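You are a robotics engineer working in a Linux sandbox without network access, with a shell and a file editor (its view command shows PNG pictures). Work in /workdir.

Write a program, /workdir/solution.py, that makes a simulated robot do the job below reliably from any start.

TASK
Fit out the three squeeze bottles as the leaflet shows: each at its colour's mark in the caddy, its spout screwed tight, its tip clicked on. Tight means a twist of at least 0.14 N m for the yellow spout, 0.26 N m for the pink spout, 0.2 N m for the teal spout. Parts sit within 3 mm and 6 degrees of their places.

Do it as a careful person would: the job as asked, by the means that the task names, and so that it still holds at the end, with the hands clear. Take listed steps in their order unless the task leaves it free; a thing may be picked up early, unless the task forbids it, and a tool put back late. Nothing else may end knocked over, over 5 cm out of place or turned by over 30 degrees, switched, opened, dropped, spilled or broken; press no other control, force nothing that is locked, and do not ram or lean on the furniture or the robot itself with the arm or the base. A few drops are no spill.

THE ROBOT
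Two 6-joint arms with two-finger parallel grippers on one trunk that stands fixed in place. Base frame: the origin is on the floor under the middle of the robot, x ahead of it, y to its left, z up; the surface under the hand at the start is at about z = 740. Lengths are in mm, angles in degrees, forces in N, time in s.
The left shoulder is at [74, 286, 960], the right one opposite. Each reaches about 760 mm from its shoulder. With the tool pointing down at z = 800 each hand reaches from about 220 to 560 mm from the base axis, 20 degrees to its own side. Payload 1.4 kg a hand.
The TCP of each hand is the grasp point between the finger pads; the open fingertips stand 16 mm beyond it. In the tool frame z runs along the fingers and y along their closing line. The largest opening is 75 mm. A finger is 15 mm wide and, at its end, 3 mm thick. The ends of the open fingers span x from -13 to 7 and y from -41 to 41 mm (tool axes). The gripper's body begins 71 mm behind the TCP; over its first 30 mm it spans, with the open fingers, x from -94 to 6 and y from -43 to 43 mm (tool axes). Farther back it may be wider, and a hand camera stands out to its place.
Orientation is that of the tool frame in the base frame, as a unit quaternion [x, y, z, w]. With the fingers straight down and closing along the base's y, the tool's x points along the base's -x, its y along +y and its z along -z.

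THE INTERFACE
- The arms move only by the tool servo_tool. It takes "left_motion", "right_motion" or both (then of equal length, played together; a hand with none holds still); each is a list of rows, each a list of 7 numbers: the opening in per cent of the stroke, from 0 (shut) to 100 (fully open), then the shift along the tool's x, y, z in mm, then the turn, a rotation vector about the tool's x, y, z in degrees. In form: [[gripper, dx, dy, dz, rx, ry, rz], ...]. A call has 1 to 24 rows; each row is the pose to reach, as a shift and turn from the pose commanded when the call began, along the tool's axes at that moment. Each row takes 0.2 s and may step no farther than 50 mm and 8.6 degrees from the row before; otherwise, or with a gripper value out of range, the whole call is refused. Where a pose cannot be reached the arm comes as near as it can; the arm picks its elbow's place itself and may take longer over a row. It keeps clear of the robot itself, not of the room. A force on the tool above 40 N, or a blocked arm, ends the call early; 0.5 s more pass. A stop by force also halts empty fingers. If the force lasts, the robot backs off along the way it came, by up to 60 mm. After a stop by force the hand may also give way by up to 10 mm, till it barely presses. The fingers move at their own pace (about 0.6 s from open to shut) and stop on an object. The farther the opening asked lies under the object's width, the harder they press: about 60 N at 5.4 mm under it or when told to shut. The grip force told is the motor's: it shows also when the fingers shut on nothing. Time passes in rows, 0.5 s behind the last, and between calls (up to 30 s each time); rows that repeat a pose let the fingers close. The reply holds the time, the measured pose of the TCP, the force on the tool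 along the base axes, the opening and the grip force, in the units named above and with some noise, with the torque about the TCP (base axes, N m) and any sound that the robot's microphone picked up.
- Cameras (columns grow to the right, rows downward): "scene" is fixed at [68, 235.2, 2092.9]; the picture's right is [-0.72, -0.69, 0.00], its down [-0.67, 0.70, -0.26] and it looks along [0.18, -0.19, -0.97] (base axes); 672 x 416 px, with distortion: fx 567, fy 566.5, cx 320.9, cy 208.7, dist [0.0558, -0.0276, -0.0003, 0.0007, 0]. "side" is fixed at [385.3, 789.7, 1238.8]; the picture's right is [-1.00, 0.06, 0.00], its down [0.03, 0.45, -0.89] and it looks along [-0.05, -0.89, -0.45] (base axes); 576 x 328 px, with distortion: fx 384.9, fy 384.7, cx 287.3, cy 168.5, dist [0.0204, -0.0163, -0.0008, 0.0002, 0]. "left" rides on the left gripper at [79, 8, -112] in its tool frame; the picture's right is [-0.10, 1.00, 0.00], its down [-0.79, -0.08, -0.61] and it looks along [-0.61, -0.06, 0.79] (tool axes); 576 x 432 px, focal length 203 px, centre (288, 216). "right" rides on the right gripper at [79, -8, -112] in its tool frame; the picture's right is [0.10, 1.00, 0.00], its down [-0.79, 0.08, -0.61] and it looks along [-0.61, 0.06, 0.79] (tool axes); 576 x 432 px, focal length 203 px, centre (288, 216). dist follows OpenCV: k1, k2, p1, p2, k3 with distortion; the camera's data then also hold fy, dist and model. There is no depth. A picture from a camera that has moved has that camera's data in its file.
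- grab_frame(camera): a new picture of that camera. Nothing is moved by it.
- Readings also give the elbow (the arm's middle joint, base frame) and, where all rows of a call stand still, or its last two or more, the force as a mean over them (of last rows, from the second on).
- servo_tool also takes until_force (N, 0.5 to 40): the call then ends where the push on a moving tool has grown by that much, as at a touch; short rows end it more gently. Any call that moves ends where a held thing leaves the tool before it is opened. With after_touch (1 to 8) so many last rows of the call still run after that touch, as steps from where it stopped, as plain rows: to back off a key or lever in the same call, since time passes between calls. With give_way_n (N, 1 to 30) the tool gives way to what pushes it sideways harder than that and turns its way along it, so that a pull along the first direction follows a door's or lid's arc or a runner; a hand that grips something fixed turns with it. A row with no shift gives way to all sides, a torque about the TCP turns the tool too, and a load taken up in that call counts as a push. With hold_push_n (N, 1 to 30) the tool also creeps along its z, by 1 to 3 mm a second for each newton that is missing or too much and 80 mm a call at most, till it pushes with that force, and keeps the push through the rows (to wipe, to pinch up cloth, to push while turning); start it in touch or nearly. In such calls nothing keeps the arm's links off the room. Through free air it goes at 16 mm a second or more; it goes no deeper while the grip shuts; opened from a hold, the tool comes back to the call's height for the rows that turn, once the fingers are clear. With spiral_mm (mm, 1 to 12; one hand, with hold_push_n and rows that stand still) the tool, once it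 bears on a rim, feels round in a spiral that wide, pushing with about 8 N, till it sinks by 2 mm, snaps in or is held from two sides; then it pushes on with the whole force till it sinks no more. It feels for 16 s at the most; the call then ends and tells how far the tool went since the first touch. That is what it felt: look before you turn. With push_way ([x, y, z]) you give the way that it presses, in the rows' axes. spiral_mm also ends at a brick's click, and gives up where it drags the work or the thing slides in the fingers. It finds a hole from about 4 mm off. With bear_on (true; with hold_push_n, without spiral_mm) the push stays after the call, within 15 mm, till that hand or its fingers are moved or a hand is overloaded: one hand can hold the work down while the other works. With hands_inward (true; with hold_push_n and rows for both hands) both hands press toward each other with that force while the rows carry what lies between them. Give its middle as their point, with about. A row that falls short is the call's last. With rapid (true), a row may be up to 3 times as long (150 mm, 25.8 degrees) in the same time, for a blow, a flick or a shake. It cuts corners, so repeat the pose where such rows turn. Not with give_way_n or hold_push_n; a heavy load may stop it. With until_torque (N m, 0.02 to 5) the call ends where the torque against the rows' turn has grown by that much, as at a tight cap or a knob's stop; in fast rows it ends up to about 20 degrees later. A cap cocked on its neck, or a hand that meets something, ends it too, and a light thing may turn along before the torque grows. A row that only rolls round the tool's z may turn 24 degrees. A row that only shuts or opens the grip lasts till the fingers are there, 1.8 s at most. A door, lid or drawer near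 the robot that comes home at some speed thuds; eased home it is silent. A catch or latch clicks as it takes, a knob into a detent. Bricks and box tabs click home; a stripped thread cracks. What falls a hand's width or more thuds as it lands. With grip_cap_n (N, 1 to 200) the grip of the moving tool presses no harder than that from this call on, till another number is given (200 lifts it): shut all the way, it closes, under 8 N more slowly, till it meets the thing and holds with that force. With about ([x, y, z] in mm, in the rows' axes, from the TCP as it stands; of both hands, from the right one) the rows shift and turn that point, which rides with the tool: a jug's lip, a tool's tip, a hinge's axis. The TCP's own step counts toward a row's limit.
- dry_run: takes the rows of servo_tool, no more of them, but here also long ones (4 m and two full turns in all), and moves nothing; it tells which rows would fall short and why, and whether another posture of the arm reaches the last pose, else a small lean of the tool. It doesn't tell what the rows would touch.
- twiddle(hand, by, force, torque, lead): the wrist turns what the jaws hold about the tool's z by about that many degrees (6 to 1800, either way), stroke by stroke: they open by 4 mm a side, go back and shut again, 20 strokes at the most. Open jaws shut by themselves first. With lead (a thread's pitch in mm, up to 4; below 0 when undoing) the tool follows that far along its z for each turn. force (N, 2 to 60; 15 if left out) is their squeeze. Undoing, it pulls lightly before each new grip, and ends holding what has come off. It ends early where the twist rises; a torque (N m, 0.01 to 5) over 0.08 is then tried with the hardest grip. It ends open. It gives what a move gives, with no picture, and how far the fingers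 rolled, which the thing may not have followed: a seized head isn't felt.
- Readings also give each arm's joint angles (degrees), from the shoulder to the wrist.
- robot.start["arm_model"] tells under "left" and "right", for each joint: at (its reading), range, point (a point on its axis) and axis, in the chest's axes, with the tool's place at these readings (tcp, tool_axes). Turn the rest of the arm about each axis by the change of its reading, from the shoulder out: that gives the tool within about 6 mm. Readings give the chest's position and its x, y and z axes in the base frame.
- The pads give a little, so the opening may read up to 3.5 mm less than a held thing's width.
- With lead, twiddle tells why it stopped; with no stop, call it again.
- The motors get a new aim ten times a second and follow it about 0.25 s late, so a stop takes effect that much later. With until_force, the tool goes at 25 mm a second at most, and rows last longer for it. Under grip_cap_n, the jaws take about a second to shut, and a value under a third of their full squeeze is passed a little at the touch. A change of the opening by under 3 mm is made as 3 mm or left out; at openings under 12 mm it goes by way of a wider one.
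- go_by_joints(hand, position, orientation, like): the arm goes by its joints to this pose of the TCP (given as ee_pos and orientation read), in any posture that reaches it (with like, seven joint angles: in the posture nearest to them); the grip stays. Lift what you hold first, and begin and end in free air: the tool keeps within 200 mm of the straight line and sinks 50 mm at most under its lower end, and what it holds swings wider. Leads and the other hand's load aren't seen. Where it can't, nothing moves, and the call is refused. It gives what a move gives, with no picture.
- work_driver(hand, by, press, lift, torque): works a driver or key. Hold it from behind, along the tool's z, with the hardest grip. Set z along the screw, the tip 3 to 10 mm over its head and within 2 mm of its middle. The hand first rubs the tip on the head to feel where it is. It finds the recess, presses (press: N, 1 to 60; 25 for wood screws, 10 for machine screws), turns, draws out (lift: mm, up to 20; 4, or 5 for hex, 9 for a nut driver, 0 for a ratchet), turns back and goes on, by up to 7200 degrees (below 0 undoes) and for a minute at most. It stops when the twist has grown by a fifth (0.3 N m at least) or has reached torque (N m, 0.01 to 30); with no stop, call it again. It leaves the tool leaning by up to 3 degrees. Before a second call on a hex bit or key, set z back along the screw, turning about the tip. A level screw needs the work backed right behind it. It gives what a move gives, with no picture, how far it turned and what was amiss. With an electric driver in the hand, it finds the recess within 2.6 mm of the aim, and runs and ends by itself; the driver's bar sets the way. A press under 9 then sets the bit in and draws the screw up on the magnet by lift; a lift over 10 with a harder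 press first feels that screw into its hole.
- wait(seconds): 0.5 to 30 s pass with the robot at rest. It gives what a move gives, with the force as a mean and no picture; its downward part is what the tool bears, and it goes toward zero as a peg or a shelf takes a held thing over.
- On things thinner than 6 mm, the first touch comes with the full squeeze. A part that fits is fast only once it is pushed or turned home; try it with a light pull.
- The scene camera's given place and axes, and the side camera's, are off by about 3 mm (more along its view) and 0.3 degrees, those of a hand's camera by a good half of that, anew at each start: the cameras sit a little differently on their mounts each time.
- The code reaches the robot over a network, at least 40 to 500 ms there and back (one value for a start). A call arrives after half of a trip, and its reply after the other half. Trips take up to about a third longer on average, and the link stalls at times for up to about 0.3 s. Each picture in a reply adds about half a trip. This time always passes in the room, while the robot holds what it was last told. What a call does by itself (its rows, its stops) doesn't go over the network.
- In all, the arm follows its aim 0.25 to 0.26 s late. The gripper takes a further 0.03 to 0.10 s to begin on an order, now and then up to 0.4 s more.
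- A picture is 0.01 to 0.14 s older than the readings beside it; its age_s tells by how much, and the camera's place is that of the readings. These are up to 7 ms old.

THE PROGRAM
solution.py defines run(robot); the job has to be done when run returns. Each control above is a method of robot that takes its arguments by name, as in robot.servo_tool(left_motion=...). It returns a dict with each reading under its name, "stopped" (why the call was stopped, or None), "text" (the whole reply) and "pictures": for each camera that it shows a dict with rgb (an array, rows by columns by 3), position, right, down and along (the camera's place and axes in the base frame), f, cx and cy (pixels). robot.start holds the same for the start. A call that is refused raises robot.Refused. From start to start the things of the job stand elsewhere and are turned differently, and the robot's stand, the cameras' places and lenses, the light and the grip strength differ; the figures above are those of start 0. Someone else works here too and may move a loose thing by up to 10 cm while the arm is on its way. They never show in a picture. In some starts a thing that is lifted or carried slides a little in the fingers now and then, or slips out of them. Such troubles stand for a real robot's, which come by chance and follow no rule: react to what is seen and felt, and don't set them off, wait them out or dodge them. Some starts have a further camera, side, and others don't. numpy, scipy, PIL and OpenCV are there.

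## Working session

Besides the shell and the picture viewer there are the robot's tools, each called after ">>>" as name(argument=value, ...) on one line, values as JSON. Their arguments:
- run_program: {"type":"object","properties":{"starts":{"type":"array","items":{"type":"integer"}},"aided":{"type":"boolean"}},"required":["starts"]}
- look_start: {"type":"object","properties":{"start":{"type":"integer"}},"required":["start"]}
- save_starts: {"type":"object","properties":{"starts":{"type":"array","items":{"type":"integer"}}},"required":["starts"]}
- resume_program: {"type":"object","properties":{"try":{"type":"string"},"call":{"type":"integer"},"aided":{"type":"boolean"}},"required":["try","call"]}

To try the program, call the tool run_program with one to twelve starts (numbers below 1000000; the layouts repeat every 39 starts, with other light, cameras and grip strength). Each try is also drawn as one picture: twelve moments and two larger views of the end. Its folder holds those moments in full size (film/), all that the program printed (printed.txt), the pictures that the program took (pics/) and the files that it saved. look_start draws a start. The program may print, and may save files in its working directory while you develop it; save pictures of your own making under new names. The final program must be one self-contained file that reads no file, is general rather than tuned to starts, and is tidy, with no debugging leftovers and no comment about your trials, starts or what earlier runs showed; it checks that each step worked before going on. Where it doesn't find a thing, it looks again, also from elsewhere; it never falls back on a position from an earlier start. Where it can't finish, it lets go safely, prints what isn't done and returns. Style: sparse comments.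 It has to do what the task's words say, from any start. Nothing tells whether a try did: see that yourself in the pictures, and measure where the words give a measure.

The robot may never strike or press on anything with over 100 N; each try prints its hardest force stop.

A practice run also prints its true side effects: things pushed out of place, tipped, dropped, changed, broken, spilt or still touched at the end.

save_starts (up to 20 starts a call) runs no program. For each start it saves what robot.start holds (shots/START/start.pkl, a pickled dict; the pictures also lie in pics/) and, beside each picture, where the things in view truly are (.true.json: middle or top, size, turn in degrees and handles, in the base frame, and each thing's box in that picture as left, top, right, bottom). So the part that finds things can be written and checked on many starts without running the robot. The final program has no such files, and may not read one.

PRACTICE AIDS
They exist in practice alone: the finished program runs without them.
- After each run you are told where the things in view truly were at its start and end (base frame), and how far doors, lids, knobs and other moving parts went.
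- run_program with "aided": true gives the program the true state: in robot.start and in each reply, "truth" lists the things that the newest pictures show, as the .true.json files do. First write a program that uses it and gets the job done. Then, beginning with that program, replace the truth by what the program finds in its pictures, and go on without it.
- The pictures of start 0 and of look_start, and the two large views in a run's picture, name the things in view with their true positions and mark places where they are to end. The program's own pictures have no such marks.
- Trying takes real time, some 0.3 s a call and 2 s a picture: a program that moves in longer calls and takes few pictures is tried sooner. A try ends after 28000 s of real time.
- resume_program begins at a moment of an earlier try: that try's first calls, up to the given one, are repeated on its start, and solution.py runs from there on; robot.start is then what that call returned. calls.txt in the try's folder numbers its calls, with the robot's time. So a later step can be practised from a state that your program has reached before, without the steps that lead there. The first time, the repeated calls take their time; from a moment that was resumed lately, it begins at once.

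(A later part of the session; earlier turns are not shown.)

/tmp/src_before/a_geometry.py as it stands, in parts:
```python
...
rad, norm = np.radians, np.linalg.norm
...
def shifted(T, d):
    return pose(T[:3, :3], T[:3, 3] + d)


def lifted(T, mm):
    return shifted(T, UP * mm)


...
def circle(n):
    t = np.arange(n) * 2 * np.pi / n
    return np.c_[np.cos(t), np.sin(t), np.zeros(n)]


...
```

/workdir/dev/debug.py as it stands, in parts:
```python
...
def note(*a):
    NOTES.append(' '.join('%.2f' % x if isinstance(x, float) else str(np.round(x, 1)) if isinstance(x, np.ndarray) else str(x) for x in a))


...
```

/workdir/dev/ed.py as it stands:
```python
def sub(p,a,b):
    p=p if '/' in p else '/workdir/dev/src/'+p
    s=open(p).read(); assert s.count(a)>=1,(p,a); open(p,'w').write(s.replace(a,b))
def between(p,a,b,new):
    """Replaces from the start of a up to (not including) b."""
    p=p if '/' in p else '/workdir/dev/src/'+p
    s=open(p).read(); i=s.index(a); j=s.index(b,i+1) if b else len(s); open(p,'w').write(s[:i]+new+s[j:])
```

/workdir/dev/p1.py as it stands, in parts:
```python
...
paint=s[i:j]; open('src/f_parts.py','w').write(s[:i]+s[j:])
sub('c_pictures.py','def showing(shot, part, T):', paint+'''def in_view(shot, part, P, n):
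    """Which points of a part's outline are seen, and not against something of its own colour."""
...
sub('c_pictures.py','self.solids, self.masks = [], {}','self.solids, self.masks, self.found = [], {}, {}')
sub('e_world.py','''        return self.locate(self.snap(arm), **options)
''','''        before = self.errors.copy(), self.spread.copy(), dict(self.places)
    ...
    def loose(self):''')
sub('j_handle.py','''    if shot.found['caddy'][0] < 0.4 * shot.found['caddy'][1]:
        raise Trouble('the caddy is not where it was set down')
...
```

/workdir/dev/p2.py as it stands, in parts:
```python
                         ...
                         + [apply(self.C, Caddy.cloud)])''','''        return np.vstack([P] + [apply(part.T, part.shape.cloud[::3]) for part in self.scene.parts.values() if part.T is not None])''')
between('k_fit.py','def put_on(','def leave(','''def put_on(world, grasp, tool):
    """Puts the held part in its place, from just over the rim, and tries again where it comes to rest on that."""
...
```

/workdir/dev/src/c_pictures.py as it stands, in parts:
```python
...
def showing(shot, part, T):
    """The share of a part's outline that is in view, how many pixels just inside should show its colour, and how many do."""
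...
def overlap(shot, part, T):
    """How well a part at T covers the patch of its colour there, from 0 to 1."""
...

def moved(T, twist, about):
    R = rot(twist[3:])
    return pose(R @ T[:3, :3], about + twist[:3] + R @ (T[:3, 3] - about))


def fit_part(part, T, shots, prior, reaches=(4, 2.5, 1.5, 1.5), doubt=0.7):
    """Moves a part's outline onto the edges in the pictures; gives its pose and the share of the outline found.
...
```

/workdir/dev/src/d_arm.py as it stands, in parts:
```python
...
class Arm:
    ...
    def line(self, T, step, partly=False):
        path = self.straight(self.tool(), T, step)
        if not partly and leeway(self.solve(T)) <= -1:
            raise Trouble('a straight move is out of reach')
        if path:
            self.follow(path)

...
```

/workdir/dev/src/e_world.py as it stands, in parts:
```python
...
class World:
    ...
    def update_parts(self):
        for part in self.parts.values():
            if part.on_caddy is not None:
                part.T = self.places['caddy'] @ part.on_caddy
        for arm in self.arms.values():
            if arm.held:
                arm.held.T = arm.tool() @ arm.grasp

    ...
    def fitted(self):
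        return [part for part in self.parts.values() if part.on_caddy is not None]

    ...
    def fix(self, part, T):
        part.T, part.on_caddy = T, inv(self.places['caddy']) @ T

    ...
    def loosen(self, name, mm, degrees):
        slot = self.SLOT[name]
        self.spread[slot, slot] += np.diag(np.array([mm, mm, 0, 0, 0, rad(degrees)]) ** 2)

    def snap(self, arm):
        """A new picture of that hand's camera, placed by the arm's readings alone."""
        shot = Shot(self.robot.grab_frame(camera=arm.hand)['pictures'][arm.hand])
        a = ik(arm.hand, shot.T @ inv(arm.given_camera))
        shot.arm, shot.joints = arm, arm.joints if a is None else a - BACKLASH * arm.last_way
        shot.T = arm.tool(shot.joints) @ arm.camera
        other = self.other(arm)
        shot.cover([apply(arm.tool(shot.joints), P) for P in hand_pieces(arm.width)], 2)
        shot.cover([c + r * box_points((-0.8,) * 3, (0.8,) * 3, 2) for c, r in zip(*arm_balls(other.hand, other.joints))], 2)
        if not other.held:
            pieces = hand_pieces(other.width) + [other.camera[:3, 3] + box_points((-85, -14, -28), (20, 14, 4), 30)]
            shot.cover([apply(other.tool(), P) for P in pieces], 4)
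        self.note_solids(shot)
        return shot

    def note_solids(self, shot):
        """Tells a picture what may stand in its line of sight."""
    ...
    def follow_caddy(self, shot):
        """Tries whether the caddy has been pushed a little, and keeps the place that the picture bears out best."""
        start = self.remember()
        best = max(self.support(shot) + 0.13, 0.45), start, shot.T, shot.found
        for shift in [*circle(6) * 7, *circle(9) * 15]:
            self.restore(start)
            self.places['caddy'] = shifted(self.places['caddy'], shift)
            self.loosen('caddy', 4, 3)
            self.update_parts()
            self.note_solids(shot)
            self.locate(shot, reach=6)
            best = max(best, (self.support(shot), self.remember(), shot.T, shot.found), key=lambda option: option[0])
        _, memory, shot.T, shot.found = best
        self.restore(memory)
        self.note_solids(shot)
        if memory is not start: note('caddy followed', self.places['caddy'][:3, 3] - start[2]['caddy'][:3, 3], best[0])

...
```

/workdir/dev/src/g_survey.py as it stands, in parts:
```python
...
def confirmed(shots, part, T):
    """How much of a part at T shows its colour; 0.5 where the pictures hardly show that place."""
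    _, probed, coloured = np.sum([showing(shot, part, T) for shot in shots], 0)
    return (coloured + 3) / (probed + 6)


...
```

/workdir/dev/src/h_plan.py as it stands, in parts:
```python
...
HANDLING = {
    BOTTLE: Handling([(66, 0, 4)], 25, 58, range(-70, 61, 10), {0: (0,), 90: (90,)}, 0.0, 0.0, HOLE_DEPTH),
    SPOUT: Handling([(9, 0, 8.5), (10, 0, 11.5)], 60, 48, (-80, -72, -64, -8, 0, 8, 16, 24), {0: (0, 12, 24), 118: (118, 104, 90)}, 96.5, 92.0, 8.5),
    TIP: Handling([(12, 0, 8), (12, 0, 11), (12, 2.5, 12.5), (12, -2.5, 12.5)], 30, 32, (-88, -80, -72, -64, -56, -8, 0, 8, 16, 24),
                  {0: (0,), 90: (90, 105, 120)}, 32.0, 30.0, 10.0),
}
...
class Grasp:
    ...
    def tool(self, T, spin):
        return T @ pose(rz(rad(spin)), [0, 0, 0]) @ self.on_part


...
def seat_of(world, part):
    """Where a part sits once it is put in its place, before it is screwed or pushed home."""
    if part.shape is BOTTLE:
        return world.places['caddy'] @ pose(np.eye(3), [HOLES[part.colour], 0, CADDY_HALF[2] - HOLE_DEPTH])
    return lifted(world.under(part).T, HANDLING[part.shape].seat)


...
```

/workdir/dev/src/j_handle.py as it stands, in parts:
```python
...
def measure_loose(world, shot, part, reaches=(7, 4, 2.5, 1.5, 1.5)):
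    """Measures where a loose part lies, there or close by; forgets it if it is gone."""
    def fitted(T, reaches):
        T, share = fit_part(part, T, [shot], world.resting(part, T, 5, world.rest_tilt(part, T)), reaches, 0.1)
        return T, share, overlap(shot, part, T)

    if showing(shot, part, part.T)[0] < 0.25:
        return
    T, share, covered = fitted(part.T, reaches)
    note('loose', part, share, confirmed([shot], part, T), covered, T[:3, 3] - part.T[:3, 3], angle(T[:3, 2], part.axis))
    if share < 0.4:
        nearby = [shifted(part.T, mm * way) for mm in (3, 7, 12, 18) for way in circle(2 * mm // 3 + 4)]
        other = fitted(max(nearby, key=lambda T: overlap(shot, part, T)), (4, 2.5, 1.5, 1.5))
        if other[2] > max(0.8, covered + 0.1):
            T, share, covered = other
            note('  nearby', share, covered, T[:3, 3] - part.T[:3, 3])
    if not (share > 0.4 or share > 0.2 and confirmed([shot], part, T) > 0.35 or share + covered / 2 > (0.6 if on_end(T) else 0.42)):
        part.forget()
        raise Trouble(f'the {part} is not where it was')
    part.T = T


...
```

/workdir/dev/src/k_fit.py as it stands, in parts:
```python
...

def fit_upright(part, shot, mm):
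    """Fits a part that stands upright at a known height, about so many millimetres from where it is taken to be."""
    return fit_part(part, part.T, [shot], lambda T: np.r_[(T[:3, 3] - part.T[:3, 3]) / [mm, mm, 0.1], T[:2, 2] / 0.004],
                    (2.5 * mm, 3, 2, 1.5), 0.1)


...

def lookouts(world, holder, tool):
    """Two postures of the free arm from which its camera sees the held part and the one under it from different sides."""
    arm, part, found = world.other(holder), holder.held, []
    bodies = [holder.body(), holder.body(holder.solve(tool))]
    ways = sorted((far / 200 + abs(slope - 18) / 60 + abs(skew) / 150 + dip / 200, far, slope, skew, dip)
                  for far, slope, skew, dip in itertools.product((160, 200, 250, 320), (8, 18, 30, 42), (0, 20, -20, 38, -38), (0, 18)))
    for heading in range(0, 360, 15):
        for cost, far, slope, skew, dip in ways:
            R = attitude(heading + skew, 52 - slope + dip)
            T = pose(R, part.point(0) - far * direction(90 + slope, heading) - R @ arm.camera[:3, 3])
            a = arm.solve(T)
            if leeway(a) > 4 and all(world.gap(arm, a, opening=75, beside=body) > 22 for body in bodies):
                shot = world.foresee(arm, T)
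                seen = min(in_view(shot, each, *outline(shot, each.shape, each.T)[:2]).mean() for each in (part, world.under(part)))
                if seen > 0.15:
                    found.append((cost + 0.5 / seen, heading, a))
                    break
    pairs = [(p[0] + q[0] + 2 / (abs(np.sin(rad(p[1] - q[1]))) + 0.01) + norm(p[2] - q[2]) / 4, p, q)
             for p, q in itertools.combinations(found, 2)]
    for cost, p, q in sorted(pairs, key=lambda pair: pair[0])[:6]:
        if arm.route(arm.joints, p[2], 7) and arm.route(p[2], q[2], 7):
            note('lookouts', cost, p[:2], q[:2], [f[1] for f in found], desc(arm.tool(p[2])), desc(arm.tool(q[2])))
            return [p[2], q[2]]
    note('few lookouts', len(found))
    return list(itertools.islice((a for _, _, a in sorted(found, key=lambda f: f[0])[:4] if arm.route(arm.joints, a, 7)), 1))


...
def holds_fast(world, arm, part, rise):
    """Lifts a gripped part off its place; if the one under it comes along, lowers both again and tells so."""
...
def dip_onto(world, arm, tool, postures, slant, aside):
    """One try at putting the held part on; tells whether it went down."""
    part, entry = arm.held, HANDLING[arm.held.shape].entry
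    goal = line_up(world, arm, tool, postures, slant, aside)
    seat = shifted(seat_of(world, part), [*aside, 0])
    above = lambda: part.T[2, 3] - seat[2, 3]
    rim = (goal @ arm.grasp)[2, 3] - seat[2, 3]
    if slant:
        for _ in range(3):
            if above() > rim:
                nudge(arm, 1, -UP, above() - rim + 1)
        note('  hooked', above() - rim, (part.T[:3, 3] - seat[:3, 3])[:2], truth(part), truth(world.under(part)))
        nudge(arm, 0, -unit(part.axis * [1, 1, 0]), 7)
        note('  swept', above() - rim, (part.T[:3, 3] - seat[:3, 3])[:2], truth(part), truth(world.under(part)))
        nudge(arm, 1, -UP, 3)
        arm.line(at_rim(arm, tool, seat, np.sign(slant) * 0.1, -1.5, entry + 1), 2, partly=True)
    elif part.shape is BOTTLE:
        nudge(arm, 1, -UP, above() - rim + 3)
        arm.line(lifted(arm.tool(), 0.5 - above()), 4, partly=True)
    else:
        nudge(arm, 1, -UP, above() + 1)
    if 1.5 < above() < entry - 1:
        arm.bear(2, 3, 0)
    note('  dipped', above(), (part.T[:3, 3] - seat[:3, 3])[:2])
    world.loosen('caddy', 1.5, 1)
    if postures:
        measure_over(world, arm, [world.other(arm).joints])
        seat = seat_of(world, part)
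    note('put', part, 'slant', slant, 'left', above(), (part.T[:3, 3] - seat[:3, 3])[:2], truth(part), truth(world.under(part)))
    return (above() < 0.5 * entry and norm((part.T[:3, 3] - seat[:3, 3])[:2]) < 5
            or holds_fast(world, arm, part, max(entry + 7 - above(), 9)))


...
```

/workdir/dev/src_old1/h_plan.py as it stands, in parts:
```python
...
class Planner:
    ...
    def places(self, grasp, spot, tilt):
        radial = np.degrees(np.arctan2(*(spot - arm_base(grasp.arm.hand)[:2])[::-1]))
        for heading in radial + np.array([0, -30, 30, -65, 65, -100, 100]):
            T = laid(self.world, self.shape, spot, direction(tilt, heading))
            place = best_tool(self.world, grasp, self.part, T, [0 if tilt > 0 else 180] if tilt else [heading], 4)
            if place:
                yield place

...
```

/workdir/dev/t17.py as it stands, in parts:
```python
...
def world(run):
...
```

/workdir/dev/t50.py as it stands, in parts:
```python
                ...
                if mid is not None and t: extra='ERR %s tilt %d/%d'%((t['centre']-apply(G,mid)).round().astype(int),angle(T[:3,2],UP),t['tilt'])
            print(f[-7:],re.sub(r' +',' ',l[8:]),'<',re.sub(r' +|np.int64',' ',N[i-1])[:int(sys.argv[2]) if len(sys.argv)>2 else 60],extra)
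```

```bash
cd /workdir/dev; cat > p3.py <<'E'
from ed import *
sub('e_world.py','''            self.places['caddy'] = shifted(self.places['caddy'], shift)
            self.loosen('caddy', 4, 3)
            self.update_parts()
''','''            self.shift_caddy(shift)
''')
sub('e_world.py','''    def snap(self''','''    def shift_caddy(self, shift):
        self.places['caddy'] = shifted(self.places['caddy'], shift)
        self.loosen('caddy', 4, 3)
        self.update_parts()

    def snap(self''')
sub('c_pictures.py','def moved(','''def nearby(shot, part, radii):
    """Of the poses that far from a part's, the one that best covers its colour."""
    poses = [shifted(part.T, mm * way) for mm in radii for way in circle(2 * mm // 3 + 4)]
    return max(poses, key=lambda T: overlap(shot, part, T))


def moved(''')
sub('j_handle.py','''        nearby = [shifted(part.T, mm * way) for mm in (3, 7, 12, 18) for way in circle(2 * mm // 3 + 4)]
        other = fitted(max(nearby, key=lambda T: overlap(shot, part, T)), (4, 2.5, 1.5, 1.5))
''','''        other = fitted(nearby(shot, part, (3, 7, 12, 18)), (4, 2.5, 1.5, 1.5))
''')
between('k_fit.py','def fit_upright','def lookouts','''def fit_upright(shot, part, start):
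    """Fits a part that stands upright at a known height."""
    return fit_part(part, start, [shot], lambda T: np.r_[(T[:3, 3] - start[:3, 3]) / [2, 2, 0.1], T[:2, 2] / 0.004], (5, 3, 2, 1.5), 0.1)


def measure_fitted(world, shot, colour):
    """Measures where a bottle and its spout stand; what is on them goes along, and if they are far off, the caddy too."""
    stack = [part for part in (world.parts[colour, shape] for shape in HANDLING) if part.on_caddy is not None]
    for i, part in enumerate(stack[:2]):
        if showing(shot, part, part.T)[0] < 0.25:
            continue
        T, share = fit_upright(shot, part, part.T)
        if share < 0.25:
            T, share = max((T, share), fit_upright(shot, part, nearby(shot, part, (3, 7, 12))), key=lambda fit: fit[1])
        shift = (T[:3, 3] - part.T[:3, 3]) * [1, 1, 0]
        note('fitted', part, share, confirmed([shot], part, T), shift)
        if share > 0.2 and norm((T[:3, 3] - seat_of(world, part)[:3, 3])[:2]) < 4:
            for each in stack[i:]:
                world.fix(each, shifted(each.T, shift))
        elif share > 0.4:
            world.shift_caddy(shift)
            note('caddy shifted', shift)
        world.note_solids(shot)


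''')
sub('k_fit.py','''        arm.line(lifted(arm.tool(), 0.5 - above()), 4, partly=True)
''','''        for height in 17, 0.5:
            if astray() < 4.5:
                arm.line(lifted(arm.tool(), height - above()), 4, partly=True)
''')
sub('k_fit.py','''    rim = (goal''','''    astray = lambda: norm((part.T[:3, 3] - seat[:3, 3])[:2])
    rim = (goal''')
sub('k_fit.py','''    return (above() < 0.5 * entry and norm((part.T[:3, 3] - seat[:3, 3])[:2]) < 5
            or holds_fast(world, arm, part, max(entry + 7 - above(), 9)))
''','''    return above() < 0.5 * entry and astray() < 5 or holds_fast(world, arm, part, max(entry + 7 - above(), 9))
''')
sub('k_fit.py','if 1.5 < above() < entry - 1:','if 1.5 < above() < entry - 1 and astray() < 6:')
E
python p3.py; grep -v "^   cand\|^  check\|^held\|^loose\|inf False" ../runs/028_start34/notes.txt | sed 's/np.int64//g; s/  */ /g' | cut -c1-150 | head -50
```

```text
 caddy check 1394 1828
SURVEY [] pink bottle: 0.56 [-1.2 1. 0.2] t0/0 | yellow bottle: 0.68 [-1.2 0.1 0.2] t0/0 | teal bottle: 0.59 [-1.1 0.3 0.4] t0/0 | pink spout: 0.74 [ 
station [490. -25.] -22.00 6.97 4.72 3.54
station [490. 5.] -22.00 7.69 6.26 3.53
station [490. -10.] -15.00 7.82 6.52 3.61
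end pink tip 0 -0.19184256 -0.09592128 90.06 snap71.png
MOVE pink tip via right -60 [ 2.5 0. 12.5] [484 -12 767] l29 > [ 439 -198 767] l30 cost 7.16 call 27 true [496.0, -15.0, 755.0] y-67 t88
gripped pink tip 1.53 12.10 30.1
end pink tip 18.90 -0.37021685 0.2810297 85.93 snap77.png
down pink tip 0.86 750.72 89.26
end teal tip 0 0.6599121 0.6599121 89.99 snap82.png
MOVE teal tip via right 90 [ 0. 0. 11.] [421 -64 766] l0 > [ 399 -392 757] l0 cost 6.76 call 55 true [425.0, -66.0, 755.0] y-80 t90
gripped teal tip 0.85 12.10 29.5
end teal tip 0 0.22319078 0.8831029 90.26 snap88.png
down teal tip 0.71 739.98 89.99
caddy gripped 1.62 21.40
caddy down [486.6 -29.9 774.5] [-1.5 0.4 1.4]
caddy moved {'board': ((54), (65)), 'caddy': ((131), (238))} [-5.8 -6.9 -0. ] -2.29
station [480. -25.] -30.00 4.85 6.16 1.28
station [490. 25.] 22.00 6.03 4.68 2.05
station [490. 5.] -15.00 6.29 6.89 1.66
caddy gripped 0.77 15.60
caddy down [478.4 -29.1 768.3] [-4.9 -1.9 -1. ]
caddy moved {'board': ((129), (138)), 'caddy': ((136), (200))} [ 0.1 -4.3 -0. ] -2.34
station [480. -25.] -30.00 4.80 6.16 1.20
station [490. 25.] 22.00 6.00 4.72 2.13
station [490. 5.] -15.00 6.25 6.88 1.58
caddy gripped 0.80 16.00
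caddy down [483.3 -30.1 771.1] [-5. -2.5 -0.9]
caddy moved {'board': ((119), (130)), 'caddy': ((139), (202))} [ 4.2 -4.9 -0. ] -7.56
station [480. -25.] -30.00 4.79 6.16 1.24
station [490. 25.] 22.00 5.99 4.72 2.19
station [490. 5.] -15.00 6.24 6.88 1.61
caddy gripped 0.12 15.60
caddy down [481.4 -29.3 769.3] [ 1.4 1.6 -0.5]
caddy moved {'board': ((126), (134)), 'caddy': ((140), (202))} [ 2.3 -5.4 -0. ] -5.27
TROUBLE the caddy cannot be brought to where both hands can work call 153 work
 caddy check 1647 2129
SURVEY [] pink bottle: 0.56 [-1.1 0.7 0.1] t0/0 | yellow bottle: 0.68 [-1.5 0. 0.4] t0/0 | teal bottle: 0.59 [-1.9 0.1 0.5] t0/0 | pink spout: 0.74 [ 
station [480. -25.] -30.00 4.79 6.16 1.21
station [490. 25.] 22.00 5.98 4.72 2.16
station [460. -25.] -70.00 6.11 5.81 1.68
caddy gripped 0.64 16.00
caddy down [478.6 -27. 768.4] [-2.9 -1.7 -0.7]
caddy moved {'board': ((132), (142)), 'caddy': ((133), (200))} [-1.3 -1.6 -0. ] 3.76
DUMP bottle call 196 t 383.80
MOVE pink bottle last left 20 [0. 0. 4.] [553 137 819] l20 > [478 -26 827] l19 cost 1.87 call 197 true [563.0, 132.0, 801.0] y143 t0
gripped pink bottle 2.47 41.70 25.2
 off 5.04 0.87 1.76
 off 5.18 0.35 2.65
```

```bash
cd /workdir/dev; ls src; wc src/*; cat build.py; cat ed.py
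```

```text
a_geometry.py
b_shapes.py
c_pictures.py
d_arm.py
e_world.py
f_parts.py
g_survey.py
h_plan.py
i_station.py
j_handle.py
k_fit.py
l_run.py
   202    845   5705 src/a_geometry.py
   160    887   6769 src/b_shapes.py
   292   2026  15186 src/c_pictures.py
   269   1640  12930 src/d_arm.py
   396   2365  20156 src/e_world.py
   145    938   7379 src/f_parts.py
    99    497   4179 src/g_survey.py
   214   1467  11191 src/h_plan.py
   170   1130   9011 src/i_station.py
   235   1397  11094 src/j_handle.py
   344   2181  17671 src/k_fit.py
   149    640   5937 src/l_run.py
  2675  16013 127208 total
import glob,sys
def source(upto='z'):
    return ''.join(open(f).read() for f in sorted(glob.glob('/workdir/dev/src/*.py')) if f.split('/')[-1][0]<=upto)
if __name__=='__main__':
    s=source()+''.join('\n\n'+open('/workdir/dev/'+f).read() for f in sys.argv[1:])
    open('/workdir/solution.py','w').write(s); compile(s,'solution.py','exec'); print(len(s.splitlines()),'lines')
def sub(p,a,b):
    p=p if '/' in p else '/workdir/dev/src/'+p
    s=open(p).read(); assert s.count(a)>=1,(p,a); open(p,'w').write(s.replace(a,b))
def between(p,a,b,new):
    """Replaces from the start of a up to (not including) b."""
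    p=p if '/' in p else '/workdir/dev/src/'+p
    s=open(p).read(); i=s.index(a); j=s.index(b,i+1) if b else len(s); open(p,'w').write(s[:i]+new+s[j:])
```

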